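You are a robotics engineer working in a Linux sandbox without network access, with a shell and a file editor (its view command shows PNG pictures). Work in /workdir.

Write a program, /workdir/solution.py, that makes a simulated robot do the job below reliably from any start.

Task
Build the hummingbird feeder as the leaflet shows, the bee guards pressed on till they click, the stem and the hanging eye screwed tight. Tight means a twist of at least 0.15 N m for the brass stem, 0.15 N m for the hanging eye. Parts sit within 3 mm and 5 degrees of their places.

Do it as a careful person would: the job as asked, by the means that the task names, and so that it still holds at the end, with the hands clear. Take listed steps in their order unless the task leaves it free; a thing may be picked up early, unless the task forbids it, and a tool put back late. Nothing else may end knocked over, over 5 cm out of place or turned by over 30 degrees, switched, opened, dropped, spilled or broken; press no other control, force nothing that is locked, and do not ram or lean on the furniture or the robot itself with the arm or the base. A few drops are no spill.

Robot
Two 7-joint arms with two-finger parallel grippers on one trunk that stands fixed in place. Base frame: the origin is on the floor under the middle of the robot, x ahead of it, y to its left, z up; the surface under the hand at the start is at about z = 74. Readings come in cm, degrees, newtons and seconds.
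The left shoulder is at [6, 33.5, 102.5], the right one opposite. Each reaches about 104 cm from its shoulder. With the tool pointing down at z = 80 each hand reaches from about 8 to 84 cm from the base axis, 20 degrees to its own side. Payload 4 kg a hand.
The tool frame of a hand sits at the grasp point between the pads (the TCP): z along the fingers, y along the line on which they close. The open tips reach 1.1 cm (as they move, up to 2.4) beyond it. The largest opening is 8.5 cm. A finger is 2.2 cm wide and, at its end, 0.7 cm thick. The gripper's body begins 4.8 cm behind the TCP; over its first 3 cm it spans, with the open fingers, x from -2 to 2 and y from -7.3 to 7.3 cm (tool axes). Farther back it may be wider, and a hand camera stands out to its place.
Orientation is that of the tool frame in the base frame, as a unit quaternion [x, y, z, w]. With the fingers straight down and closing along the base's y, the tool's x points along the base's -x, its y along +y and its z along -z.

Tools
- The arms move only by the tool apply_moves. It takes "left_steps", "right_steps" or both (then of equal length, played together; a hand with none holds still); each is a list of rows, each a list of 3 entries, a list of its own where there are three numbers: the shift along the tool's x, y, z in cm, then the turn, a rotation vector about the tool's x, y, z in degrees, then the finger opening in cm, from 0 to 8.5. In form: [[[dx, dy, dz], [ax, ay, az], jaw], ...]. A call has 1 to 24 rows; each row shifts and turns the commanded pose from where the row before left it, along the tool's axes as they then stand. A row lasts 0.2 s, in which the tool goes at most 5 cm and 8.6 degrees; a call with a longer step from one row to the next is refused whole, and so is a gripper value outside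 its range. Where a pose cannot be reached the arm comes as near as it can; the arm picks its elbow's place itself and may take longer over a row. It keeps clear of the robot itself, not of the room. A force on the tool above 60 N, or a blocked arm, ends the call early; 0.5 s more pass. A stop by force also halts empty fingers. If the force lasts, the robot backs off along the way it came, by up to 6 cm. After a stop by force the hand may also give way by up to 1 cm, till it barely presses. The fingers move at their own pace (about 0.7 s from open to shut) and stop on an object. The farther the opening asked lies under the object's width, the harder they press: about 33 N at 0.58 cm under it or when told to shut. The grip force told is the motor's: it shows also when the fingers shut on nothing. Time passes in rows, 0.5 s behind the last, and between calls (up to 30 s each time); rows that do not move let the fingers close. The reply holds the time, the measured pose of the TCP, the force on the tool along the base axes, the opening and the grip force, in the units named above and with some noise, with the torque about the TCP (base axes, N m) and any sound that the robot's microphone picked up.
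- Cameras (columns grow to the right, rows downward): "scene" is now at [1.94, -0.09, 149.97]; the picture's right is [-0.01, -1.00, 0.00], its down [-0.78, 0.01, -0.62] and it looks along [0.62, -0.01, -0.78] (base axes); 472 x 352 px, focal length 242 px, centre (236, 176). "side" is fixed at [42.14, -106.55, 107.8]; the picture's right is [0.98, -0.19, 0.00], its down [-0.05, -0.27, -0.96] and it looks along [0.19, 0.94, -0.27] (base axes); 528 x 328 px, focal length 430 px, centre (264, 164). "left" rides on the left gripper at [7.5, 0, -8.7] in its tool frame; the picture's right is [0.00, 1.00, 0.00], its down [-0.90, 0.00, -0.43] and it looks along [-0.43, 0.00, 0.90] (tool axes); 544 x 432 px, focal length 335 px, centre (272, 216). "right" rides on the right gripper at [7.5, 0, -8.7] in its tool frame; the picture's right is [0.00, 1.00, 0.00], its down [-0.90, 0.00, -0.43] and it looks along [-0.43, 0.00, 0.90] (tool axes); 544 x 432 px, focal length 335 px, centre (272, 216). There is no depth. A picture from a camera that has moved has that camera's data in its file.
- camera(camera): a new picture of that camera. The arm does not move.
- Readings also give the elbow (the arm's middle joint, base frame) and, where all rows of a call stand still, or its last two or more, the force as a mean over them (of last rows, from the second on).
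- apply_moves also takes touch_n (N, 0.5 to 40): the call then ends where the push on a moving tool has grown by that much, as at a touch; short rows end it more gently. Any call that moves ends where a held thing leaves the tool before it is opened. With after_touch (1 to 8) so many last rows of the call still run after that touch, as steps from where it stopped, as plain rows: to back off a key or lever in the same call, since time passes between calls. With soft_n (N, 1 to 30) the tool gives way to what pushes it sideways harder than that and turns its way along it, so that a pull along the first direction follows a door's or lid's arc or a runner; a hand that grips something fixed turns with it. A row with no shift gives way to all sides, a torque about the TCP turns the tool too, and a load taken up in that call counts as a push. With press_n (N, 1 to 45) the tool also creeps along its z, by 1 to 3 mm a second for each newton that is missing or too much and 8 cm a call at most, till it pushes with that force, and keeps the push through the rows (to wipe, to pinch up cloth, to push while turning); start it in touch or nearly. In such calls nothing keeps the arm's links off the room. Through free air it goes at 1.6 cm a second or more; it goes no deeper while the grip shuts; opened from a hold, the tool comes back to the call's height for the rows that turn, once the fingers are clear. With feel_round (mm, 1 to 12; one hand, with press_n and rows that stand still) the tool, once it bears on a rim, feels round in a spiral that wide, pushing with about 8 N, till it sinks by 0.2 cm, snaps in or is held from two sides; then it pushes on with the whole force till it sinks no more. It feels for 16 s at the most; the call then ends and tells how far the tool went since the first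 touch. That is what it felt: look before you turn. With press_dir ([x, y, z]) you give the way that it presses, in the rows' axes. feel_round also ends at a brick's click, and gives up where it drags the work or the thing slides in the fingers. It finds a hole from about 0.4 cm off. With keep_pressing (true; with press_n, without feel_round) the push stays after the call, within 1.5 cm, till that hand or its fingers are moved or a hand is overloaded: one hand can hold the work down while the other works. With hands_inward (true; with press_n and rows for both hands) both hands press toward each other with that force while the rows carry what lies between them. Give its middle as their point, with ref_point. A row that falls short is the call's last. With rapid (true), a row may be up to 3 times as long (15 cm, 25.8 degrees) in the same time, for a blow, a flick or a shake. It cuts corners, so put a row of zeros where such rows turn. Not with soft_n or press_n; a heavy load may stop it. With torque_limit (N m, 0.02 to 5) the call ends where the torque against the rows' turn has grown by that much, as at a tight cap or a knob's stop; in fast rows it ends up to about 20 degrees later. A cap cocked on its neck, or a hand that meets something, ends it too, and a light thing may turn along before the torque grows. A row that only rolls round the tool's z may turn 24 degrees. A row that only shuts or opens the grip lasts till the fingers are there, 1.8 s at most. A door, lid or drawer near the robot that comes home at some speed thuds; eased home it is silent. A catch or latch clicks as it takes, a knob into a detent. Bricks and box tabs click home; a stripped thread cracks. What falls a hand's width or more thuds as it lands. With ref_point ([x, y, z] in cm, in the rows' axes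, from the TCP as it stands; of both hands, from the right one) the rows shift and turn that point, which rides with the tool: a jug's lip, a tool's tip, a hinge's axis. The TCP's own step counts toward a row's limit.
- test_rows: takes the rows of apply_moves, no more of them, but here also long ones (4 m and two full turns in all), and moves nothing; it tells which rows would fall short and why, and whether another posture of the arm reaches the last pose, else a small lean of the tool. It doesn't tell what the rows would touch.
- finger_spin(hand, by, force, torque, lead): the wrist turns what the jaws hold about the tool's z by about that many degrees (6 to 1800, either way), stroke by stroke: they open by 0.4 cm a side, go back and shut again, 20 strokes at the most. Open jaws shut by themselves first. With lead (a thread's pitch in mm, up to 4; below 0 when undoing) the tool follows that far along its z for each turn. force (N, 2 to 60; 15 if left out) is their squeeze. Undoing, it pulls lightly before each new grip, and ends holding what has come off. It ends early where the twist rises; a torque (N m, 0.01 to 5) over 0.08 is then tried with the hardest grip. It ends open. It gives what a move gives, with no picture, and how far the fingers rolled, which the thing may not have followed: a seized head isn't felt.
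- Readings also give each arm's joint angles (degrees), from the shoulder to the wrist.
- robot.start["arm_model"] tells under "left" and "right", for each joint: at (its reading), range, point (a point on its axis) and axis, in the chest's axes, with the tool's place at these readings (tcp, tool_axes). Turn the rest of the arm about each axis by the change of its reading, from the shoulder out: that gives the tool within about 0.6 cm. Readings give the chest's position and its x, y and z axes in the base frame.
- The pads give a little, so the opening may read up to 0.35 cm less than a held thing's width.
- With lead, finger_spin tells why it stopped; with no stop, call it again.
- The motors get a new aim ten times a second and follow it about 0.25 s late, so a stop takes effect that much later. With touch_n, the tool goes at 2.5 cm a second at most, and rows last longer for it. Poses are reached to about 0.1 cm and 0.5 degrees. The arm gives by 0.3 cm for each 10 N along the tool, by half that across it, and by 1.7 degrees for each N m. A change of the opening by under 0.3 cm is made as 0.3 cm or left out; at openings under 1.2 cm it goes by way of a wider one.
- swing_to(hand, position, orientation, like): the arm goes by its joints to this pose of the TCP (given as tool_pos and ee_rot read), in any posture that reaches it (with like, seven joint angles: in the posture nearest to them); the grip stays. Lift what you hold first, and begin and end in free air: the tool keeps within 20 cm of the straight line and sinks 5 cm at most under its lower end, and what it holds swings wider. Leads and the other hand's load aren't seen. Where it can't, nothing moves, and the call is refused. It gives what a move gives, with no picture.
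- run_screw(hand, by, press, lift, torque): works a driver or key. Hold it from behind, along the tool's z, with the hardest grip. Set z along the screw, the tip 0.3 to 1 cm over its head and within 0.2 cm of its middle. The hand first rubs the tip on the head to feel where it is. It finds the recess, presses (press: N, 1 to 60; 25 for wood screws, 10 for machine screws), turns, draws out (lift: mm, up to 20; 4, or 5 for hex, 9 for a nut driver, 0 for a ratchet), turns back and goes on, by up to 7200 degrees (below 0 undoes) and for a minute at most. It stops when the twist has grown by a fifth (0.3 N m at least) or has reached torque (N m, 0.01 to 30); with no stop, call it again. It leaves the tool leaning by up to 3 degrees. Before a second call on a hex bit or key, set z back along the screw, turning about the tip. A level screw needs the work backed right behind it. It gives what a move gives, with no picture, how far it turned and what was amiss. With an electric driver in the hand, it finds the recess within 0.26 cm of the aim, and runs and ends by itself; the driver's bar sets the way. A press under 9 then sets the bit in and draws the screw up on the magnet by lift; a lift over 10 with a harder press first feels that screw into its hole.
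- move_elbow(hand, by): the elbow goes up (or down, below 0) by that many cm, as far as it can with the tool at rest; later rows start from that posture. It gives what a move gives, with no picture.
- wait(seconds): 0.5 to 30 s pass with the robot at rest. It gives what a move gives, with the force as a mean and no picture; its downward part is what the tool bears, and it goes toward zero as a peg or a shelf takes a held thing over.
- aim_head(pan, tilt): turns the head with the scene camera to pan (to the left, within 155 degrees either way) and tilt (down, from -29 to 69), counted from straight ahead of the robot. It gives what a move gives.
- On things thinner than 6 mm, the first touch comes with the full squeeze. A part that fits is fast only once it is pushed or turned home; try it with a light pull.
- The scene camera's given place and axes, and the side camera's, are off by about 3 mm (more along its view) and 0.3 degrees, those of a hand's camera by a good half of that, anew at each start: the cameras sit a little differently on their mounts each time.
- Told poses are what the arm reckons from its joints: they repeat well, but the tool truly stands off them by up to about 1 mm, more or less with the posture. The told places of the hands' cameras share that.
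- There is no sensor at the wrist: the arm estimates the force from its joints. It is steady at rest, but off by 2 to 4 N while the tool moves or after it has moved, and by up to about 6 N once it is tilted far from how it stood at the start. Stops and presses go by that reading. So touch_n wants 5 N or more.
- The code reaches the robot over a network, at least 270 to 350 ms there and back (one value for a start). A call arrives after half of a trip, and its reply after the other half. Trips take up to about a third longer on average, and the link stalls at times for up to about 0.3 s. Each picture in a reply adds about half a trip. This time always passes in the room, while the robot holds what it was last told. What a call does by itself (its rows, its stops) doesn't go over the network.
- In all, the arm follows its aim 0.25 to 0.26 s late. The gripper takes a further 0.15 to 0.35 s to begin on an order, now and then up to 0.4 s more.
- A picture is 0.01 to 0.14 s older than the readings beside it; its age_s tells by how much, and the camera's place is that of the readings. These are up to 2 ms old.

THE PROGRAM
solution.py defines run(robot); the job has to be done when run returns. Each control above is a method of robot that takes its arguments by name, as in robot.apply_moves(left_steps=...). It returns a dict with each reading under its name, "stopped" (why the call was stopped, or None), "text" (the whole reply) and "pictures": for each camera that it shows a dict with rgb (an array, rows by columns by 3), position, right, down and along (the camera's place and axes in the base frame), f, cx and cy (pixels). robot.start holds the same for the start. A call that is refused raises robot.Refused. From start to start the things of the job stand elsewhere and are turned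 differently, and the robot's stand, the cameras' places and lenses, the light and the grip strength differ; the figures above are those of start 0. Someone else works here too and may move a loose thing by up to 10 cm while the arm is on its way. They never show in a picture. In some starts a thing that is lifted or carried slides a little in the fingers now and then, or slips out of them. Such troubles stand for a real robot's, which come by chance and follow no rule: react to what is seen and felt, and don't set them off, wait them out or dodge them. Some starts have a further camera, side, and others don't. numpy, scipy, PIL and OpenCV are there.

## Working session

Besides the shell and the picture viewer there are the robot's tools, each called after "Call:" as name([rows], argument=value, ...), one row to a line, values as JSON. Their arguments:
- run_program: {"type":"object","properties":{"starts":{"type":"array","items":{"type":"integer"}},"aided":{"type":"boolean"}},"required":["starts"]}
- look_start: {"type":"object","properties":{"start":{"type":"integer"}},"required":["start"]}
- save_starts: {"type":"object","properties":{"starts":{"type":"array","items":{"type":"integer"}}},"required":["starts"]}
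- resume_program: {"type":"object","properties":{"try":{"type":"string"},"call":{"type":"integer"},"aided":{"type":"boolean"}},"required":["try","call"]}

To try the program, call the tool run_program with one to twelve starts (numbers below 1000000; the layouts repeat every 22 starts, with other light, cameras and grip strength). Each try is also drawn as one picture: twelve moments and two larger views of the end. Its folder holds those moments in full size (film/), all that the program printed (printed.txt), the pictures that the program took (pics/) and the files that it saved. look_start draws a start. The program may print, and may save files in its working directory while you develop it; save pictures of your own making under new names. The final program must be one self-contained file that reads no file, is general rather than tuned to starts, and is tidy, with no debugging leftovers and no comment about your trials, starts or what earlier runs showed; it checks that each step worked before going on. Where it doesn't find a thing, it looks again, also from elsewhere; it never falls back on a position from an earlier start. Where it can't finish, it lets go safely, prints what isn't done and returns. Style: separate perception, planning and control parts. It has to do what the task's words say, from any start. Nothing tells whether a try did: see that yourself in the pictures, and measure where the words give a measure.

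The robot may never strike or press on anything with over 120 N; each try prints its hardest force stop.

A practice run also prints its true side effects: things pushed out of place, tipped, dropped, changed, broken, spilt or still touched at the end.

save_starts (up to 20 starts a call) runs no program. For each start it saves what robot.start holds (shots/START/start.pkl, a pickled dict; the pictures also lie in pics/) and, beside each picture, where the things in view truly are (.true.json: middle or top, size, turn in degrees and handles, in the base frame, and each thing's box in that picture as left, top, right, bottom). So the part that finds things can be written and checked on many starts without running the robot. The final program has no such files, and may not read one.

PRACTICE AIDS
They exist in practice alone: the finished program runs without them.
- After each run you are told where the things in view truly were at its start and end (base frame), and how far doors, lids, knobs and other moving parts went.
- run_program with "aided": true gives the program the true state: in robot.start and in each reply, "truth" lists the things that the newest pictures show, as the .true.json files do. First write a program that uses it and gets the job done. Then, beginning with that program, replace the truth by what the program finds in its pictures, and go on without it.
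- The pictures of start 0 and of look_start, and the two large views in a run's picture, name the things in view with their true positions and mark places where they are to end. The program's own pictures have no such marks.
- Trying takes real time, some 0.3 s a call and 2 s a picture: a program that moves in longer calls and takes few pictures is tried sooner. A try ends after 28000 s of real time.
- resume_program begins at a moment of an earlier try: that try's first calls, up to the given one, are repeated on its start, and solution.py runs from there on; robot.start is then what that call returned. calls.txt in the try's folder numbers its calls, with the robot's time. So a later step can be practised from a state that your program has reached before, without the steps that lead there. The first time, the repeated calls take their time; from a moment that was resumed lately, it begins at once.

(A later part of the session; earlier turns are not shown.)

```bash
cd /workdir && cat src/c_planning.py
```

```text
# ======================================================================================
# Planning
# ======================================================================================

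SIDE = {"left": 1, "right": -1}
PARK_JOINTS = np.array([-47.6, 28.1, -45.7, 91.6, 21.1, 69.3, 87.7])
JOINT_MARGIN = 12
BEST_SITE = np.array([50.0, 0.0, TABLE])


@dataclass(frozen=True)
class Handle:
    """How a part is taken: where along its axis, the opening, its width there, and how low the tips go."""
    along: float
    opening: float
    width: float
    floor: float = 0.2


STANDING_HANDLE = {
    "dish": Handle(2.4, 3.4, 1.6, 1.6), "ring": Handle(PERCH_HEIGHT, 2.0, 0.72, 0.55),
    "cover": Handle(1.7, 4.2, 2.5, 1.1), "stem": Handle(7.0, 2.6, 0.5, 6.15),
    "flower": Handle(0.7, 4.8, 3.0, 0.25), "guard": Handle(0.9, 3.2, 1.6, 0.4),
    "moat": Handle(1.8, 6.4, 4.8, 1.0), "eye": Handle(3.35, 3.0, 0.45, 1.95)}
LYING_HANDLE = {
    "stem": Handle(3.1, 2.8, 0.8), "eye": Handle(0.45, 3.7, 2.2), "guard": Handle(0.8, 3.0, 1.6, 0.15),
    "moat": Handle(1.4, 6.4, 4.8), "flower": Handle(0.5, 4.8, 3.0, 0.05)}
FLOWER_BY_FACES = Handle(0.6, 2.8, 1.2, 1.4)
TURNING_GRIP = {"stem": (12.8, 3.2), "eye": (18.4, 4.5)}
NUT_OPENING = 3.8


@dataclass
class Grasp:
    """A way to take a part, and what it is good for: to fit it, to tip it toward its foot, or just to move it."""
    hand: str
    pose: np.ndarray
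    handle: Handle
    purpose: str
    cost: float


def tool_pose(yaw, lean=0, roll=0):
    """Fingers down, the camera behind them as seen along yaw; a lean swings the tips that way."""
    return turn(Z, yaw) @ turn(Y, -lean) @ turn(X, roll) @ turn(Y, 180)


def split(poses):
    """Each tool pose's lean from straight down, as a rotation vector, and its yaw."""
    axis = np.cross(-Z, poses[:, :3, 2])
    size = np.linalg.norm(axis, axis=1, keepdims=True)
    lean = axis / np.maximum(size, 1e-9) * np.arctan2(size, -poses[:, 2, 2:3])
    ahead = Rotation.from_rotvec(-lean).apply(-poses[:, :3, 0])
    return lean, np.degrees(np.arctan2(ahead[:, 1], ahead[:, 0]))


def blend(starts, goals, shares, long_way=False):
    """Poses on the way from starts to goals, indexed by share and then by pair."""
    (lean0, yaw0), (lean1, yaw1) = split(starts), split(goals)
    swing = wrap(yaw1 - yaw0)
    swing = swing - np.where(long_way, np.copysign(360, swing), 0)
    shares = np.asarray(shares)[:, None, None]
    leans = Rotation.from_rotvec((lean0 + shares * (lean1 - lean0)).reshape(-1, 3))
    yaws = Rotation.from_rotvec(np.radians(yaw0[:, None] + shares * swing[:, None]).reshape(-1, 1) * Z)
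    poses = np.tile(np.eye(4), (len(shares), len(starts), 1, 1))
    poses[..., :3, :3] = ((leans * yaws).as_matrix() * [-1, 1, -1]).reshape(len(shares), -1, 3, 3)
    poses[..., :3, 3] = starts[:, :3, 3] + shares * (goals[:, :3, 3] - starts[:, :3, 3])
    return poses


def path(start, goal, stride, angle, eased=False):
    """Poses from a start (left out) to a goal, no farther apart than a stride and an angle."""
    rough = blend(start[None], goal[None], np.linspace(0, 1, 13))[:, 0]
    turned = 12 * max(np.linalg.norm(rotation_vector(inverse(a) @ b)) for a, b in zip(rough, rough[1:]))
    need = max(np.linalg.norm(place_of(goal) - place_of(start)) / stride, turned / angle)
    count = max(1, int(np.ceil(need)))
    speeds = np.r_[0.25, 0.6, np.ones(count - 1), 0.6, 0.25] if eased and need > 1 else np.ones(count)
    return blend(start[None], goal[None], np.cumsum(speeds) / speeds.sum())[:, 0]


class Chain:
    """The joints of one arm; foretells the postures that it takes as its tool is led along."""

    def __init__(self, model, chest):
        self.rest, self.limits = np.array(model["at"]), np.array(model["range"])
        self.points = carry(chest, model["point"])
        self.axes = np.array([unit(chest[:3, :3] @ axis) for axis in model["axis"]])
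        tool = shift(model["tcp"])
        tool[:3, :3] = Rotation.from_matrix(np.transpose(model["tool_axes"])).as_matrix()
        self.tool = chest @ tool
        self.shoulder = self.points[1]

    def forward(self, joints):
        """Tool poses and Jacobians (metres and radians) for a batch of postures."""
        frames = np.tile(np.eye(4), (len(joints), 1, 1))
        axes, points = [], []
        for axis, point, angles in zip(self.axes, self.points, np.radians(joints - self.rest).T):
            axes.append(frames[:, :3, :3] @ axis)
            points.append(frames[:, :3, :3] @ point + frames[:, :3, 3])
            step = np.tile(np.eye(4), (len(joints), 1, 1))
            step[:, :3, :3] = Rotation.from_rotvec(angles[:, None] * axis).as_matrix()
            step[:, :3, 3] = point - step[:, :3, :3] @ point
            frames = frames @ step
        frames = frames @ self.tool
        levers = (frames[:, :3, 3] - np.array(points)) / 100
        return frames, np.concatenate([np.cross(axes, levers), axes], axis=2).transpose(1, 2, 0)

    def room(self, joints):
        """For a batch of postures, the least angle left to the end of a joint or to a straight wrist."""
        return np.c_[joints - self.limits[:, 0], self.limits[:, 1] - joints, abs(joints[:, 5])].min(axis=1)

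    def follow(self, joints, route):
        """Leads postures along their routes; gives the last postures and the least room left to a joint's end."""
        margin, bend = np.full(len(joints), 90.0), np.sign(joints[:, 5])
        grace = np.maximum(5 - self.room(joints), 0)
        for goals in (*route, route[-1], route[-1]):
            poses, jacobians = self.forward(joints)
            twist = Rotation.from_matrix(goals[:, :3, :3] @ poses[:, :3, :3].transpose(0, 2, 1)).as_rotvec()
            error = np.c_[(goals[:, :3, 3] - poses[:, :3, 3]) / 100, twist]
            square = jacobians @ jacobians.transpose(0, 2, 1) + 1e-5 * np.eye(6)
            step = (jacobians.transpose(0, 2, 1) @ np.linalg.solve(square, error[..., None]))[..., 0]
            joints = joints + np.degrees(step).clip(-45, 45)
            margin = np.minimum.reduce([margin, self.room(joints), bend * joints[:, 5]])
        return joints, np.where(np.linalg.norm(error, axis=1) < 0.004, margin + grace, -90)

    def reach(self, joints, starts, goals, either_way=True):
        """Like follow, from starts to goals; where the last joint runs out, the tool may yaw the other way round."""
        count = len(goals)
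        joints, starts = np.broadcast_to(joints, (count, 7)), np.array(np.broadcast_to(starts, (count, 4, 4)))
        ends, margin = self.follow(joints, blend(starts, goals, np.arange(1, 13) / 12))
        again = np.flatnonzero((margin < 2) & (abs(ends[:, 6]) > 170) & either_way)
        if len(again):
            other, room = self.follow(joints[again], blend(starts[again], goals[again], np.arange(1, 21) / 20, True))
            better = room > margin[again]
            again = again[better]
            ends[again], margin[again] = other[better], room[better]
        return ends, margin


def strain(arm, *stages):
    """The cost of leading an arm through stages of poses, one pose each for every candidate.

    The first stage is reached either way round, the later ones the short way.  The cost is infinite
    where a joint would come too near its end.
    """
    joints, starts, cost = arm.joints, arm.pose, 0
    for number, goals in enumerate(map(np.array, stages)):
        ends, margin = arm.chain.reach(joints, starts, goals, number == 0)
        room = arm.chain.room(ends)
        cost = cost + np.where((margin < 3) | (room < JOINT_MARGIN), np.inf,
                               abs(ends - joints).sum(axis=1) / 100 + np.maximum(28 - room, 0) / 10)
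        joints, starts = ends, goals
    return cost


def clearance(pose, boxes, points):
    """The least distance from these boxes, given in the tool frame, to the points."""
    local = carry(inverse(pose), points[gap(points, place_of(pose)) < 32])
    boxes = np.array(boxes)
    local = local[np.all((local > boxes[..., 0].min(axis=0) - 3) & (local < boxes[..., 1].max(axis=0) + 3), axis=1)]
    outside = np.maximum(np.maximum(boxes[..., 0] - local[:, None], local[:, None] - boxes[..., 1]), 0)
    return np.sqrt((outside ** 2).sum(axis=2).min(initial=9))


def lowest(pose, boxes):
    """How high above the table the lowest corner of these boxes is."""
    return pose[2, 3] + (np.array(boxes) * pose[2, :3, None]).min(axis=2).sum(axis=1).min() - TABLE


def gripper_points(arm):
    return carry(arm.pose, cloud([box(*b) for b in gripper_boxes(arm.width)], 1.5))


def cheapest(costs, extra):
    """The index with the least sum of its cost and a costly, non-negative extra; None if all are infinite."""
    best, least = None, np.inf
    for index in np.argsort(costs):
        if costs[index] >= least:
            break
        total = costs[index] + extra(index)
        if total < least:
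            best, least = index, total
    return best, least


def crowding(distance, need=0.5):
    return np.inf if distance < need else 2 * max(0, need + 0.8 - distance)


def grip_pose(orientation, point, handle, centred=False):
    """The tool pose that has a point between the pads, with the fingertips as low as the handle allows."""
    toward_low_corner = 0 if centred else np.clip(-orientation[2, 0], -0.6, 0.6)
    pose = shift(point) @ orientation @ shift(-toward_low_corner * X)
    spare = min(lowest(pose, finger_boxes(width)[:2]) for width in (handle.width, handle.opening)) - handle.floor
    depth = max(spare / pose[2, 2], finger_end(handle.width) - 1.6)
    return pose @ shift(-depth * Z) if depth < finger_end(handle.width) - 0.15 else None


def handle_of(part):
    return (STANDING_HANDLE if part.standing else LYING_HANDLE)[part.kind]


def raising_grip(part, yaw=None):
    """The leaning grip with which a lying part can be tipped onto its foot, or an inverted one onto its side."""
    handle = handle_of(part)
    orientation = tool_pose(azimuth(-part.pose[:3, 2]) if yaw is None else yaw, 40 if part.kind == "stem" else 45)
    return grip_pose(orientation, carry(part.pose, handle.along * Z), handle,
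                     centred=part.kind != "guard" and not part.inverted)


def ways_to_take(part):
    """All (pose, handle, purpose, cost) by which a part might be taken."""
    kind, handle, ways = part.kind, handle_of(part), []
    point = carry(part.pose, handle.along * Z)
    if kind == "ring":
        for angle in np.add.outer(np.arange(5) * 72, (24, 36, 48)).ravel():
            out = part.pose[:3, :3] @ ((PERCH_RADIUS + 0.05) * heading(angle))
            ways += [(grip_pose(tool_pose(azimuth(out) + side), point + out, handle), "fit", 0) for side in (90, -90)]
    elif part.standing:
        yaws = azimuth(part.pose[:3, 1]) + np.array([0, 180]) if kind == "eye" else np.arange(0, 360, 15)
        for yaw, lean in itertools.product(yaws, (0, 8, -8, 15, -15, 24, -24, 32, -32, 40, -40)):
            direct = abs(lean) <= (0 if kind in THREAD_TRAVEL else 24 if kind in BIG else 15)
            ways.append((grip_pose(tool_pose(yaw, lean), point, handle), "fit" if direct else "bring",
                         abs(lean) / 5 + 12 * (not direct)))
    elif part.inverted:
        ways += [(raising_grip(part, yaw), "raise", 0) for yaw in range(0, 360, 15)]
        ways += [(grip_pose(tool_pose(yaw, lean), point, handle), "bring", 12 + abs(lean) / 5)
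                 for yaw in range(0, 360, 15) for lean in (0, 15, -15, 30, -30)]
    else:
        foot = azimuth(-part.pose[:3, 2])
        ways.append((raising_grip(part), "raise", 0))
        for flip, skew, lean, roll in itertools.product((0, 180), (0, 15, -15, 30, -30),
                                                        (0, 15, -15, 28, -28, 40, -40), (0, 12, -12)):
            ways.append((grip_pose(tool_pose(foot + flip + skew, lean, roll), point, handle), "bring",
                         12 + abs(lean) / 10 + abs(skew) / 6 + abs(roll) / 3))
    return [(pose, handle, purpose, cost) for pose, purpose, cost in ways if pose is not None]


def ways_to_rescue(part):
    """Ways to pick up a part that may lean among others: also less open, less deep or off its middle."""
    level = part.levelled()
    ways = [(pose, handle, cost % 12) for pose, handle, purpose, cost in ways_to_take(level) if purpose != "raise"]
    if part.kind == "flower" and level.lying:
        ways += [(grip_pose(tool_pose(azimuth(level.pose[:3, 2]) + side, lean), level.middle + 0.6 * Z, FLOWER_BY_FACES),
                  FLOWER_BY_FACES, 4 + abs(lean) / 10) for side in (90, -90) for lean in (0, 20, -20)]
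    tip, variants = part.pose @ inverse(level.pose), []
    for pose, handle, cost in (way for way in ways if (tip @ way[0])[2, 2] < -0.7):
        depth = max(0.8, carry(level.pose, handle.along * Z)[2] - TABLE - lowest(pose, finger_boxes(handle.width)[:2]))
        for narrower, higher, aside in itertools.product((0, 0.8), (0, 0.45, 0.8), (0, 0.5, -0.5)):
            variant = tip @ shift(higher * depth * Z) @ pose @ shift(aside * X)
            if lowest(variant, finger_boxes(handle.width)[:2]) > part.bottom - TABLE + 0.1:
                variants.append((variant, replace(handle, opening=handle.opening - narrower), "rescue",
                                 cost + 3 * narrower + 10 * higher ** 2 + 3 * abs(aside)))
    return variants


def lookout(part, pose):
    """Where the tool waits, turned as for the grasp, to have a last look at a part.

    A flower on its edge is seen from straight above, since its faces take on the table's colour.
    """
    if part.kind == "flower" and part.lying:
        return shift(part.middle + 19 * Z) @ tool_pose(split(pose[None])[1][0], -10) @ shift(-CAMERA)
    aside = (part.middle - place_of(pose)) * [0.7, 0.7, 0] * (part.kind == "ring")
    return shift(aside + (6 if part.kind in BIG else 1.5) * Z) @ pose @ shift(-6 * Z)


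def centred(part, grasp, tool):
    """The pose of a part once the fingers, shutting at this tool pose, have drawn it to their middle."""
    across = tool[:3, 1]
    return shift(across * (across @ (place_of(tool) - place_of(grasp.pose))) * [1, 1, 0]) @ part.pose


def next_attitude(part, grasp):
    """How a part is to rest when it is put down from a grasp."""
    if grasp.purpose != "raise":
        return part.levelled().pose
    return turn(grasp.pose[:3, 1], 90) @ part.pose if part.inverted else np.eye(4)


def survey_poses(side, close):
    """Poses from which one camera sees all of its half of the table."""
    height, rows, columns = ((24, ((40, 0), (57, 0), (74, 18)), (54, 36, 16, -2)) if close
                             else (32, ((48, 0), (65, 14)), (48, 28, 6)))
    return [shift([x, side * y, TABLE + height]) @ turn(Y, -lean) @ tool_pose(90 * side)
            for number, (x, lean) in enumerate(rows) for y in columns[::-1 if number % 2 else 1]]


def plan_look(arm, scene, place, height, yaw, slant):
    """A pose from which the camera sees a place from above with about this lean, at the given yaw or an easy one."""
    poses, costs = [], []
    for angle, lean in itertools.product(range(0, 360, 30), (0, 15, -15, 30, 45)):
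        eye = np.array([*place[:2], TABLE + height - CAMERA[2]]) - np.tan(np.radians(15 + lean)) * (height + 8) * heading(angle)
        poses.append(shift(eye) @ tool_pose(angle, lean) @ shift(-CAMERA))
        costs.append(abs(lean - slant) / 5 + (0 if yaw is None else abs(wrap(angle - yaw)) / 20))
    obstacles = scene.obstacles()
    index, _ = cheapest(costs + strain(arm, poses),
                        lambda i: 20 * max(0, 1.5 - clearance(poses[i], gripper_boxes(OPEN), obstacles)))
    return None if index is None else poses[index]


def nearly_same(pose, other):
    return gap(place_of(pose), place_of(other)) < 2.5 and np.sum(pose[:3, :3] * other[:3, :3]) > 2.8


def plan_grasp(arms, part, scene, hemmed_in=False):
    """The best way for any of these arms to take a part; None if there is none."""
    ways = ways_to_rescue(part) if hemmed_in else ways_to_take(part)
    obstacles = scene.obstacles(but=[old for old in scene.loose if gap(old.middle, part.middle) < 1.5])
    obstacles = obstacles[obstacles[:, 2] > part.bottom + 0.1]
    options = []
    for arm in arms if ways else ():
        across = max(0, -SIDE[arm.hand] * part.middle[1])
        costs = strain(arm, [lookout(part, way[0]) for way in ways], [way[0] for way in ways])
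        costs += [way[3] + across / 5 + (np.inf if across > 25 else 0) for way in ways]

        def cramped(index):
            pose, handle = ways[index][:2]
            boxes = gripper_boxes(handle.opening)
            if lowest(pose, boxes[4:]) < 0.8 or clearance(pose, boxes[8:], part.points) < 0.4:
                return np.inf
            end = finger_end(handle.width)
            boxes.append(((-1.1, 1.1), (-handle.opening / 2, handle.opening / 2), (end - 3.75, end)))
            stops = [shift(up * Z) @ pose for up in (0, 3, 6)] + [lookout(part, pose)]
            room = min(clearance(stop, boxes, obstacles) for stop in stops)
            return crowding(room, 0.1 if hemmed_in else 0.35) + 5 * sum(nearly_same(pose, old) for old in scene.failed_grasps)

        index, cost = cheapest(costs, cramped)
        if index is not None:
            options.append(Grasp(arm.hand, *ways[index][:3], cost))
    return min(options, key=lambda grasp: grasp.cost, default=None)


def free_radius(scene, places):
    """How far each place is from the nearest thing on the table; the inside of the ring doesn't count as free."""
    rings = [gap(places, ring.middle) - PERCH_RADIUS for ring in scene.known("ring")]
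    return np.min([cKDTree(scene.obstacles()[:, :2]).query(places[:, :2])[0], *rings], axis=0)


def plan_site(scene, dish):
    """Where to build the feeder, and the loose parts that are in the way there."""
    near = (gap(scene.CELLS, BEST_SITE) < 10) & (scene.room > 15)
    places = np.vstack([scene.CELLS[near], at_height(dish.pose, TABLE)[None, :3, 3]])
    costs = (gap(places, BEST_SITE) / 4) ** 2 + 1.5 * (np.arange(len(places)) < len(places) - 1)
    others = [part for part in scene.loose if part is not dish]
    spare = np.array([cKDTree(part.points[:, :2]).query(places[:, :2])[0] - (8.8 if part.kind == "ring" else 12.3)
                      for part in others])
    for part, room in zip(others, spare):
        costs += np.where(room < 0, 7 if part.kind in BIG else 4, 0.3 * np.maximum(2 - room, 0))
    best = costs.argmin()
    return places[best], [part for part, room in zip(others, spare) if room[best] < 0]


def plan_push(arms, scene, part):
    """A hand, the pose in which its open fingers come up to the perch, and a push that takes the feeder to a good site.

    Where a part is given, the push leads away from it.
    """
    feeder, options, lengths = scene.feeder, [], np.arange(4, 16)
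    rooms = [(old, 12.3) for old in scene.loose if old is not part] + [(part, 13.5)] * bool(part)
    obstacles = np.vstack([scene.obstacles()] + [old.points for old, _ in rooms])
    for yaw in azimuth(feeder.place - part.middle) + np.arange(-75, 76, 15) if part else range(0, 360, 15):
        sites = feeder.place + lengths[:, None] * heading(yaw)
        costs = lengths / 2 + (gap(sites, BEST_SITE) / 4) ** 2 + 4 * sum(
            np.maximum(room - gap(old.points[:, None], sites).min(axis=0), 0) for old, room in rooms)
        push = sites[costs.argmin()] - feeder.place
        start = upright(feeder.place - 11.9 * heading(yaw), TABLE + 3.2) @ tool_pose(yaw)
        stages = [shift(8 * Z) @ start], [start], [shift(push) @ start]
        cost = costs.min() + crowding(
            min(clearance(shift(up * Z) @ start, gripper_boxes(OPEN), obstacles) for up in (0, 3, 6)), 0.3)
        options += [(cost + strain(arm, *stages)[0], arm.hand, start, push) for arm in arms]
    cost, *plan = min(options, key=lambda option: option[0])
    return plan if np.isfinite(cost) else None


def plan_put_down(arm, scene, keep_off, place=None):
    """The tool pose that rests the held part on the given place, or else on a free one."""
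    load, attitude = arm.load, arm.load.attitude
    obstacles = scene.obstacles()
    if place is None:
        cells = scene.CELLS[::2, ::2][scene.room[::2, ::2] > RADIUS[load.kind] + 6]
        spare = np.minimum(free_radius(scene, cells), gap(cells, keep_off) - 13) - RADIUS[load.kind]
        ranges = gap(cells, arm.chain.shoulder)
        worth = (gap(cells, place_of(arm.pose)) / 12 + gap(cells, keep_off) / 15 + np.maximum(abs(ranges - 52) - 8, 0) / 2
                 + np.maximum(7 - spare, 0) / 1.5 + np.maximum(8 - SIDE[arm.hand] * cells[:, 1], 0) / 5)
        order = [index for index in np.argsort(worth) if spare[index] > 2][:100:5]
        places = list(zip(cells[order], worth[order]))
    else:
        places = [(place, 0)]
    level = shift(-carry(attitude, HEIGHT[load.kind] / 2 * Z)) @ attitude
    level = shift((TABLE - carry(level, np.vstack(SHAPES[load.kind]))[:, 2].min()) * Z) @ level
    boxes = gripper_boxes(load.release)
    poses, next_grips, costs = [], [], []
    for (spot, worth), spin in itertools.product(places, range(0, 360, 20)):
        rest = Part(load.kind, shift(spot * [1, 1, 0]) @ turn(Z, spin) @ level)
        pose = rest.pose @ inverse(load.pose)
        too_low = max(0, 0.1 - lowest(pose, finger_boxes(arm.width)[:2]), 0.6 - lowest(pose, boxes[4:]))
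        poses.append(shift(too_low * Z) @ pose)
        next_grips.append(raising_grip(rest) if rest.lying else pose)
        costs.append(worth)
    if not poses:
        return None
    costs = costs + strain(arm, [shift(7 * Z) @ pose for pose in poses], poses) + strain(arm, next_grips) / 2
    index, _ = cheapest(costs, lambda i: crowding(clearance(poses[i], boxes, obstacles), 0.8) + crowding(
        min(clearance(next_grips[i] @ shift(-back * Z), boxes, obstacles) for back in (0, 6)), 1.2))
    return None if index is None else poses[index]


def plan_seating(arm, scene):
    """The tool pose that has the held part on its seat, and the port chosen (None on the feeder's axis)."""
    load, feeder = arm.load, scene.feeder
    options = [(feeder.seat(load.kind, port) @ turn(Z, spin) @ inverse(load.pose), port)
               for port in feeder.free_ports(load.kind) for spin in range(0, 360, 8)]
    stages = [[shift(8 * Z) @ pose for pose, _ in options], [pose for pose, _ in options]]
    if load.kind in THREAD_TRAVEL:
        stages += [[turn(Z, angle, feeder.place) @ pose for pose, _ in options] for angle in (-95, -190)]
    costs = strain(arm, *stages) + [gap(place_of(pose), place_of(arm.pose)) / 6 for pose, _ in options]
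    obstacles = scene.obstacles(but=["cover", "dish"] + ["stem", "moat"] * (load.kind in ("moat", "eye"))
                                + ["flower"] * (load.kind == "guard"))
    boxes = gripper_boxes(load.release)
    index, _ = cheapest(costs, lambda i: crowding(
        min(clearance(shift(up * Z) @ options[i][0], boxes, obstacles) for up in (0, 3, 6)), 0.3))
    return None if index is None else options[index]


def plan_hover(arm, scene, seated, marks):
    """A pose near the seat from which the camera sees the marked points past the held part."""
    load = arm.load
    entry = shift((ENTRY[load.kind] - SEAT[load.kind]) * Z) @ seated
    back, aside = unit(seated[:3, 0] * [-1, -1, 0]), seated[:3, 1]
    obstacles = scene.obstacles()
    poses, costs = [], []
    for up, backward, sideways in itertools.product((1.5, 2.5, 3.5, 4.5, 6, 8, 11), (0, 1.5, 3, 5),
                                                    (0, 3, -3, 6, -6, 12, -12, 15, -15)):
        pose = shift(up * Z + backward * back + sideways * aside) @ entry
        pixels = load.view.project(carry(load.view.tool @ inverse(pose), marks))
        in_view = all(load.view.clear(pixels + side).all() for side in ((8, 8), (8, -8), (-8, 8), (-8, -8)))
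        poses.append(pose)
        costs.append(up + 0.4 * backward + 0.4 * abs(sideways) + (0 if in_view else 50 - 2 * up))

    def in_the_way(index):
        way = path(at_height(entry, poses[index][2, 3]), poses[index], 1, 10)
        return crowding(min(clearance(step, arm.boxes, obstacles) for step in way), 1)

    index, _ = cheapest(costs + strain(arm, poses) / 4, in_the_way)
    return shift(6 * Z) @ entry if index is None else poses[index]


def plan_travel(arm, goal, obstacles, need):
    """The corners of a low way to a goal that goes up, across and down with the room needed; None if there is none."""
    start, boxes = arm.pose, arm.boxes
    need = min(need, max(clearance(goal, boxes, obstacles) - 0.1, 0.7))

    def free(pose):
        return lowest(pose, boxes) > 1.2 and clearance(pose, boxes, obstacles) > need

    def clear_lifts(pose):
        least = next((up for up in range(25) if free(shift(up * Z) @ pose)), 25)
        return least + np.array([0, 3, 6, 10, 15])

    ways = np.array(list(itertools.product(clear_lifts(start), clear_lifts(goal), (0, 5, 11, 18), (0, 1))))
    firsts, seconds = (np.array([shift(up * Z) @ pose for up in ups]) for pose, ups in zip((start, goal), ways.T))
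    middles = blend(firsts, seconds, [0.5], ways[:, 3] > 0)[0]
    middles[:, 2, 3] += ways[:, 2]
    corners = np.array([np.broadcast_to(start, firsts.shape), firsts, middles, seconds,
                        np.broadcast_to(goal, firsts.shape)])
    route = [poses for here, there, count in zip(corners, corners[1:], (3, 10, 10, 3))
             for poses in blend(here, there, np.arange(1, count + 1) / count)]
    ends, margin = arm.chain.follow(np.tile(arm.joints, (len(ways), 1)), route)
    costs = ways @ [1, 0.7, 1.2, 15] + np.where(margin < 2, np.inf, np.maximum(12 - margin, 0))
    index, _ = cheapest(costs + 2 * np.maximum(15 - arm.chain.room(ends), 0), lambda i: 0 if all(
        free(pose) for leg in (1, 2) for pose in path(corners[leg, i], corners[leg + 1, i], 1.5, 8)) else np.inf)
    if index is None:
        return None
    return corners[[1, 2, 3, 4] if ways[index, 2:].any() else [1, 3, 4], index]


def plan_press(arm, scene, port):
    """The pose in which the shut fingertips rest on a guard that is home."""
    top = carry(scene.feeder.seat("guard", port), HEIGHT["guard"] * Z)
    ways = list(itertools.product(range(0, 360, 15), (0, 10, -10)))
    poses = [shift(top) @ tool_pose(yaw, lean) @ shift(-finger_end(SHUT) * Z) for yaw, lean in ways]
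    costs = strain(arm, [shift(4 * Z) @ pose for pose in poses], poses) + [abs(lean) / 2 for _, lean in ways]
    obstacles = scene.feeder.part("stem").points
    index, _ = cheapest(costs, lambda i: crowding(
        min(clearance(shift(up * Z) @ poses[i], gripper_boxes(SHUT), obstacles) for up in (0, 3, 6)), 0.8))
    return None if index is None else poses[index]


def plan_turning_grip(arm, feeder, kind):
    """An upright pose on the stem's collar or the eye's ring from which the hand can give half a turn."""
    yaws = azimuth(feeder.part("eye").pose[:3, 1]) + np.array([0, 180]) if kind == "eye" else range(0, 360, 15)
    poses = [upright(feeder.place, TABLE + TURNING_GRIP[kind][0]) @ tool_pose(yaw) for yaw in yaws]
    costs = strain(arm, [shift(5 * Z) @ pose for pose in poses],
                   *([turn(Z, angle, feeder.place) @ pose for pose in poses] for angle in (0, -95, -190)))
    return poses[costs.argmin()] if np.isfinite(costs.min()) else None


def plan_hold(arm, worker, scene):
    """The pose in which the shut fingertips bear on the cover, between two ports on the arm's own side."""
    feeder = scene.feeder
    obstacles = np.vstack([scene.obstacles(but=["cover", "dish"]), gripper_points(worker)])
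    poses, costs = [], []
    for angle, skew, lean in itertools.product(azimuth(feeder.pose[:3, 0]) + 36 + 72 * np.arange(5),
                                               (0, 12, -12, 24, -24, 36, -36), (35, -35, 42, -42)):
        spot = feeder.place + 5.7 * heading(angle) + (SEAT["cover"] + PLATE_TOP) * Z
        corner = np.array([1.1 * np.sign(lean), 0, finger_end(SHUT)])
        poses.append(shift(spot) @ tool_pose(angle + skew + 180 * (lean > 0), lean) @ shift(-corner))
        costs.append(abs(wrap(angle + skew - 90 * SIDE[arm.hand])) / 10 + abs(skew) / 12 + abs(lean - 35) / 12)
    costs = costs + strain(arm, [pose @ shift(-12 * Z) for pose in poses], poses)
    index, _ = cheapest(costs, lambda i: crowding(min(
        clearance(shift(up * Z) @ poses[i], gripper_boxes(SHUT), obstacles) for up in (0, 2.5)), 0.3))
    return None if index is None else poses[index]


def plan_nut_grip(arm, holder, scene, swing):
    """A leaning pose on the stem's nut, with the stem passing beside the palm, that can swing clockwise."""
    obstacles = np.vstack([scene.obstacles(but=["stem", "cover", "dish"]), gripper_points(holder)])
    nut = scene.feeder.place + (SEAT["stem"] + 0.85) * Z
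    poses = [shift(nut) @ tool_pose(yaw, lean) @ shift([0.1 * -np.sign(lean), 0, -1.9])
             for yaw in range(0, 360, 10) for lean in (25, -25)]
    arcs = [[turn(Z, -swing * share, nut) @ pose for pose in poses] for share in (0, 0.5, 1)]
    costs = strain(arm, [shift(12 * Z) @ pose for pose in poses], *arcs)
    boxes = gripper_boxes(NUT_OPENING)
    index, _ = cheapest(costs, lambda i: crowding(min(
        clearance(shift(up * Z) @ arc[i], boxes, obstacles) for arc in arcs for up in (0, 5, 10)), 1.0))
    return None if index is None else poses[index]
```

```bash
cd /workdir && sed -n 1,380p src/d_control.py
```

```text
# ======================================================================================
# Control
# ======================================================================================

NAME = {"dish": "nectar dish", "ring": "perch ring", "cover": "cover", "stem": "brass stem",
        "flower": "flower", "guard": "bee guard", "moat": "ant moat", "eye": "hanging eye"}
SNAP_FORCES, HOLD_FORCE, GIVE = (26, 36), 20, 0.06
DROOP = 2.5
TIGHT = {"stem": 0.2, "eye": 0.3}


class Trouble(Exception):
    """A step went wrong; it may be tried again."""


class Obstructed(Trouble):
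    """A step went wrong that may succeed with the feeder standing elsewhere."""


class Link:
    """The robot, its latest readings, and whether it has heard a click."""

    def __init__(self, robot):
        self.robot = robot
        self.readings = dict(robot.start)
        self.clicked = False

    def call(self, name, **arguments):
        try:
            reply = getattr(self.robot, name)(**arguments)
        except self.robot.Refused as refusal:
            raise Trouble(f"the robot refused: {refusal}") from refusal
        self.readings.update(reply)
        self.clicked |= bool(re.search("heard:.*(snap|click)", reply["text"]))
        return reply


@dataclass
class Load:
    """A part in a hand: its pose in the tool frame, and how it is to rest when it is put down."""
    kind: str
    pose: np.ndarray
    attitude: np.ndarray
    width: float
    release: float
    view: View = None


class Arm:
    """One arm with its gripper and its camera."""

    def __init__(self, link, hand):
        self.link, self.hand = link, hand
        chest = shift(link.readings["chest position"])
        chest[:3, :3] = np.transpose(link.readings["chest axes"])
        self.chain = Chain(link.readings["arm_model"][hand], chest)
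        self.home = shift([48, 46 * SIDE[hand], TABLE + 24]) @ tool_pose(90 * SIDE[hand])
        self.mount = inverse(self.pose) @ camera_pose(link.readings["pictures"][hand])
        self.aim, self.jaw = self.pose, OPEN
        self.load = None
        self.table = None
        self.mount_error = np.zeros(3)

    def reading(self, name):
        return np.array(self.link.readings[f"{self.hand}_{name}"], float)

    @property
    def pose(self):
        pose = shift(self.reading("tool_pos"))
        pose[:3, :3] = Rotation.from_quat(self.reading("ee_rot")).as_matrix()
        return pose

    @property
    def joints(self):
        return self.reading("joint angles")

    @property
    def width(self):
        return float(self.reading("width"))

    @property
    def held(self):
        return Part(self.load.kind, self.pose @ self.load.pose)

    @property
    def boxes(self):
        """The room that the gripper and its load take up; the ring, held by its edge, may droop."""
        boxes = gripper_boxes(max(self.width, self.jaw))
        if self.load:
            points = carry(self.load.pose, CLOUD[self.load.kind])
            boxes.append(np.c_[points.min(axis=0), points.max(axis=0) + DROOP * Z * (self.load.kind == "ring")])
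        return boxes

    def picture(self):
        """A new picture; its camera's place also tells where the tool has come to rest."""
        picture = self.link.call("camera", camera=self.hand)["pictures"][self.hand]
        pose = camera_pose(picture) @ inverse(self.mount)
        self.link.readings[f"{self.hand}_tool_pos"] = place_of(pose)
        self.link.readings[f"{self.hand}_ee_rot"] = Rotation.from_matrix(pose[:3, :3]).as_quat()
        return picture

    def view_of(self, picture):
        return View(picture, self.pose, self.width, self.table, self.mount_error)

    def look(self):
        return self.view_of(self.picture())

    def play(self, poses, jaws=None, **options):
        """Leads the tool through poses, one row each; gives the last reply."""
        steps = [inverse(before) @ after for before, after in zip([self.aim, *poses], poses)]
        rows = [[place_of(step).tolist(), rotation_vector(step).tolist(), jaw]
                for step, jaw in zip(steps, jaws or [self.jaw] * len(steps))]
        for first in range(0, len(rows), 24):
            reply = self.link.call("apply_moves", **{f"{self.hand}_steps": rows[first:first + 24]}, **options)
            self.aim = self.pose if reply["stopped"] else poses[min(first + 24, len(rows)) - 1]
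            if self.load and self.width < 0.55 * self.load.width:
                kind, self.load = self.load.kind, None
                raise Trouble(f"the {NAME[kind]} slipped out of the fingers")
            if reply["stopped"]:
                break
        return reply

    def move(self, *corners):
        """Goes through free air by straight legs, making up for half of the error that the arm stood at."""
        self.aim = blend(self.aim[None], self.pose[None], [0.5])[0, 0]
        legs = zip([self.aim, *corners], corners)
        reply = self.play([pose for leg in legs for pose in path(*leg, 3 if self.load else 4.5, 8, eased=True)])
        if reply["stopped"] or np.linalg.norm(place_of(self.pose) - place_of(corners[-1])) > 2.5:
            raise Trouble(f"the {self.hand} arm didn't get through: {reply['stopped']}")

    def settle(self, pose):
        """Goes to a nearby pose and takes out what is left of the error."""
        for _ in range(3):
            error = inverse(self.pose) @ pose
            if np.linalg.norm(place_of(error)) > 0.13 or np.linalg.norm(rotation_vector(error)) > 0.7:
                self.move(pose)

    def feel(self, goal, force, stride=0.25):
        """Goes toward a goal, but stops at a touch of this force."""
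        length = np.linalg.norm(place_of(goal) - place_of(self.aim))
        return self.play(path(self.aim, goal, max(stride, length / 23), 4), touch_n=force)

    def feel_round(self):
        """Slides round in a small spiral under a downward push, till the load sinks onto what it rests on."""
        self.play([self.aim] * 2, press_n=10, feel_round=4, press_dir=(-self.aim[2, :3]).tolist())
        self.aim = self.pose

    def rise(self, height):
        self.move(shift(height * Z) @ self.aim)

    def grip(self, jaw):
        self.jaw = jaw
        self.play([self.aim] * 2)

    def let_go(self):
        release, self.load = self.load.release, None
        self.grip(release)

    def twist_released(self, jaw):
        """Opens the fingers; gives the clockwise twist in N m that they bore till then."""
        self.link.call("wait", seconds=0.5)
        before = self.reading("moment")[2]
        self.grip(jaw)
        self.link.call("wait", seconds=0.5)
        return before - self.reading("moment")[2]

    def unwind(self):
        """At home, brings the joints back to their usual posture."""
        if abs(self.joints - PARK_JOINTS).max() > 25:
            self.link.call("swing_to", hand=self.hand, position=place_of(self.home).tolist(),
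                           orientation=Rotation.from_matrix(self.home[:3, :3]).as_quat().tolist(),
                           like=PARK_JOINTS.tolist())
            self.aim = self.home


class Job:
    """Carries out the leaflet's steps, checks each, and tries again where one fails."""

    def __init__(self, robot):
        self.link = Link(robot)
        self.arms = {hand: Arm(self.link, hand) for hand in SIDE}
        self.arm = self.arms["left"]
        self.scene = Scene()
        self.site = BEST_SITE
        self.unfinished = None
        self.last_grasp = np.eye(4)
        self.failures, self.pushed = 0, False

    @property
    def feeder(self):
        return self.scene.feeder

    def other(self, arm):
        return next(other for other in self.arms.values() if other is not arm)

    # ---- getting about

    def travel(self, arm, goal, jaw=None):
        arm.jaw = arm.jaw if jaw is None else jaw
        obstacles = np.vstack([self.scene.obstacles(), gripper_points(self.other(arm))])
        for need in (1.5, 0.8, 0.3):
            corners = plan_travel(arm, goal, obstacles, need)
            if corners is not None:
                return arm.move(*corners)
            if arm.width > arm.jaw + 0.5 and not arm.load:
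                arm.grip(arm.jaw)
        raise Trouble(f"no free way for the {arm.hand} arm")

    def park(self, arm):
        if gap(place_of(arm.pose), place_of(arm.home)) > 3 or arm.pose[2, 3] < arm.home[2, 3] - 3:
            try:
                self.travel(arm, arm.home)
            except Trouble:
                with suppress(Trouble):
                    arm.move(at_height(arm.pose, max(arm.pose[2, 3], arm.home[2, 3] + 4)))
        arm.unwind()

    def use(self, hand):
        """Gives the arm that is to work next, with the other one out of its way."""
        self.arm = self.arms[hand]
        self.park(self.other(self.arm))
        return self.arm

    # ---- looking

    def sweep(self, close):
        """Leads each camera over its half of the table; gives the arm at every stop that it gets to."""
        for hand, side in SIDE.items():
            arm = self.use(hand)
            self.park(arm)
            for pose in survey_poses(side, close):
                try:
                    self.travel(arm, pose, OPEN)
                except Trouble:
                    continue
                yield arm

    def first_look(self):
        """Learns the cameras' places and colours, the table top and where the parts lie."""
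        shots = [(arm, arm.picture(), arm.pose, arm.width) for arm in self.sweep(close=False)]
        for arm in self.arms.values():
            own = [shot[1:] for shot in shots if shot[0] is arm]
            arm.table = np.median([table_colour(picture) for picture, _, _ in own], axis=0)
            arm.mount_error = np.median([mount_error(View(*shot, arm.table), shot[2])[0] for shot in own], axis=0)
            for shot in own:
                view = View(*shot, arm.table, arm.mount_error)
                self.scene.note(view)
                self.scene.chart(view)
        self.scene.finish_chart()

    def look_over(self, place, height=22, yaw=None, slant=0, arm=None):
        """A view of a place from above, by the given arm or a near one."""
        arm = arm or self.use((self.arm if SIDE[self.arm.hand] * place[1] > -12 else self.other(self.arm)).hand)
        pose = plan_look(arm, self.scene, place, height, yaw, slant)
        if pose is None:
            raise Trouble("no way to look there")
        self.travel(arm, pose, OPEN)
        return arm.look()

    def search(self, kind):
        """Looks over the table till as many parts of a kind are known as are still needed."""
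        for close in (True, False):
            stops = self.sweep(close)
            while self.scene.missing(kind) and (arm := next(stops, None)):
                self.scene.note(arm.look())

    def find_feeder(self):
        """Finds the feeder again; gives the view of it."""
        for height, yaw in ((26, None), (32, 90), (32, -90)):
            view = self.look_over(self.feeder.place, height, yaw)
            if self.feeder.follow(view):
                self.scene.note(view)
                return view
        raise Trouble("the feeder isn't to be seen")

    def look_round(self, height, slant):
        """Slanting views of the feeder from four sides, shifted so that they agree on its place."""
        views, places = [], []
        for yaw in (90, 180, -90, 0):
            views.append(self.look_over(self.feeder.place, height, yaw, slant))
            self.feeder.follow(views[-1])
            places.append(self.feeder.place.copy())
        middle = np.median(places, axis=0)
        self.feeder.pose = shift(middle - self.feeder.place) @ self.feeder.pose
        for view, place in zip(views, places):
            view.eye += (middle - place) * (gap(middle, place) < 0.6)
        return views

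    # ---- handling loose parts

    def plan_take(self, parts):
        """One of these parts and a grasp for it, if need be from the arms' home postures."""
        for _ in range(2):
            for part in sorted(parts, key=lambda part: gap(part.middle, place_of(self.arm.pose))):
                grasp = plan_grasp(self.arms.values(), part, self.scene)
                if grasp:
                    self.last_grasp = grasp.pose
                    return part, grasp
            self.park(self.arm)
        self.rescue(parts[0])
        raise Trouble(f"no way to take the {NAME[parts[0].kind]}")

    def sight(self, arm, part):
        """The part as seen from close by, in place of what was known of it."""
        if part in self.scene.loose:
            self.scene.loose.remove(part)
        for height in (None, 13, 24):
            view = self.look_over(part.middle, height + RADIUS[part.kind], arm=arm) if height else arm.look()
            seen = [found for found in self.scene.note(view)
                    if found.kind == part.kind and gap(found.middle, part.middle) < 12]
            if seen:
                return min(seen, key=lambda found: gap(found.middle, part.middle))
        raise Trouble(f"the {NAME[part.kind]} isn't where it was")

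    def take(self, parts):
        """Grips one of these parts; gives the arm, and what the grasp is good for."""
        for _ in range(4):
            expected, grasp = self.plan_take(parts)
            arm = self.use(grasp.hand)
            self.travel(arm, lookout(expected, grasp.pose), grasp.handle.opening)
            parts = [self.sight(arm, expected)]
            grasp = plan_grasp([arm], parts[0], self.scene)
            if grasp and gap(parts[0].middle, expected.middle) < 2.5:
                self.pinch(arm, parts[0], grasp)
                return arm, grasp.purpose
        raise Trouble(f"the {NAME[parts[0].kind]} can't be got at")

    def pinch(self, arm, part, grasp):
        handle, rescuing, self.last_grasp = grasp.handle, grasp.purpose == "rescue", grasp.pose
        depth = part.points[:, 2].max() - TABLE - lowest(grasp.pose, finger_boxes(handle.opening))
        above = shift(max(2.5, depth + 1) * Z) @ grasp.pose
        self.travel(arm, above, handle.opening)
        arm.settle(above)
        if arm.feel(grasp.pose, 9, 0.5)["stopped"] and arm.pose[2, 3] > grasp.pose[2, 3] + 0.4:
            raise Trouble(f"the fingers met something over the {NAME[part.kind]}")
        arm.grip(SHUT)
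        self.scene.remove(part)
        if abs(arm.width - handle.width) > 0.2 + (0.22 if rescuing else 0.12) * handle.width:
            arm.grip(handle.opening)
            raise Trouble(f"the fingers missed the {NAME[part.kind]}")
        pose = centred(part, grasp, arm.pose)
        view = arm.look()
        measured = None if rescuing else measure_held(view, Part(part.kind, pose))
        release = handle.opening + 1.8 * (grasp.purpose == "raise" and part.kind == "eye")
        arm.load = Load(part.kind, inverse(arm.pose) @ (pose if measured is None else measured),
                        next_attitude(part, grasp), arm.width, release)
        arm.load.view = view.behind(arm.held)

    def put_down(self, arm, place=None):
        """Rests the held part on the table, at the given place or a free one within easy reach."""
        pose = plan_put_down(arm, self.scene, self.site if self.feeder is None else self.feeder.place, place)
        if pose is None:
            raise Trouble(f"no place to put the {NAME[arm.load.kind]}")
        self.travel(arm, shift(1.5 * Z) @ pose)
        arm.feel(shift(-0.25 * Z) @ pose, 7, 0.15)
        part = arm.held
        self.scene.loose.append(part)
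        arm.let_go()
        arm.rise(max(3, part.points[:, 2].max() - lowest(arm.pose, arm.boxes) - TABLE + 1.5))
        return part

    def rescue(self, part):
        """Frees a part that is hemmed in: the feeder is pushed away from it, or it is picked out and put down."""
        beside = self.feeder and self.feeder.count("ring") and self.feeder.room_to(part) < 3 and part.bottom < TABLE + 1.5
        grasp = plan_grasp(self.arms.values(), part, self.scene, hemmed_in=True)
        if beside and (not grasp or part.bottom < TABLE + 0.7 and not self.pushed):
            self.push_feeder(part)
            self.scene.note(self.look_over(part.middle))
        elif grasp:
            arm = self.use(grasp.hand)
            self.pinch(arm, part, grasp)
            self.put_down(arm)
        else:
            raise Obstructed(f"the {NAME[part.kind]} can't be got at")

    def push_feeder(self, away_from=None):
        """Slides the feeder to a better site, with the open fingers against its perch."""
        self.pushed = True
```

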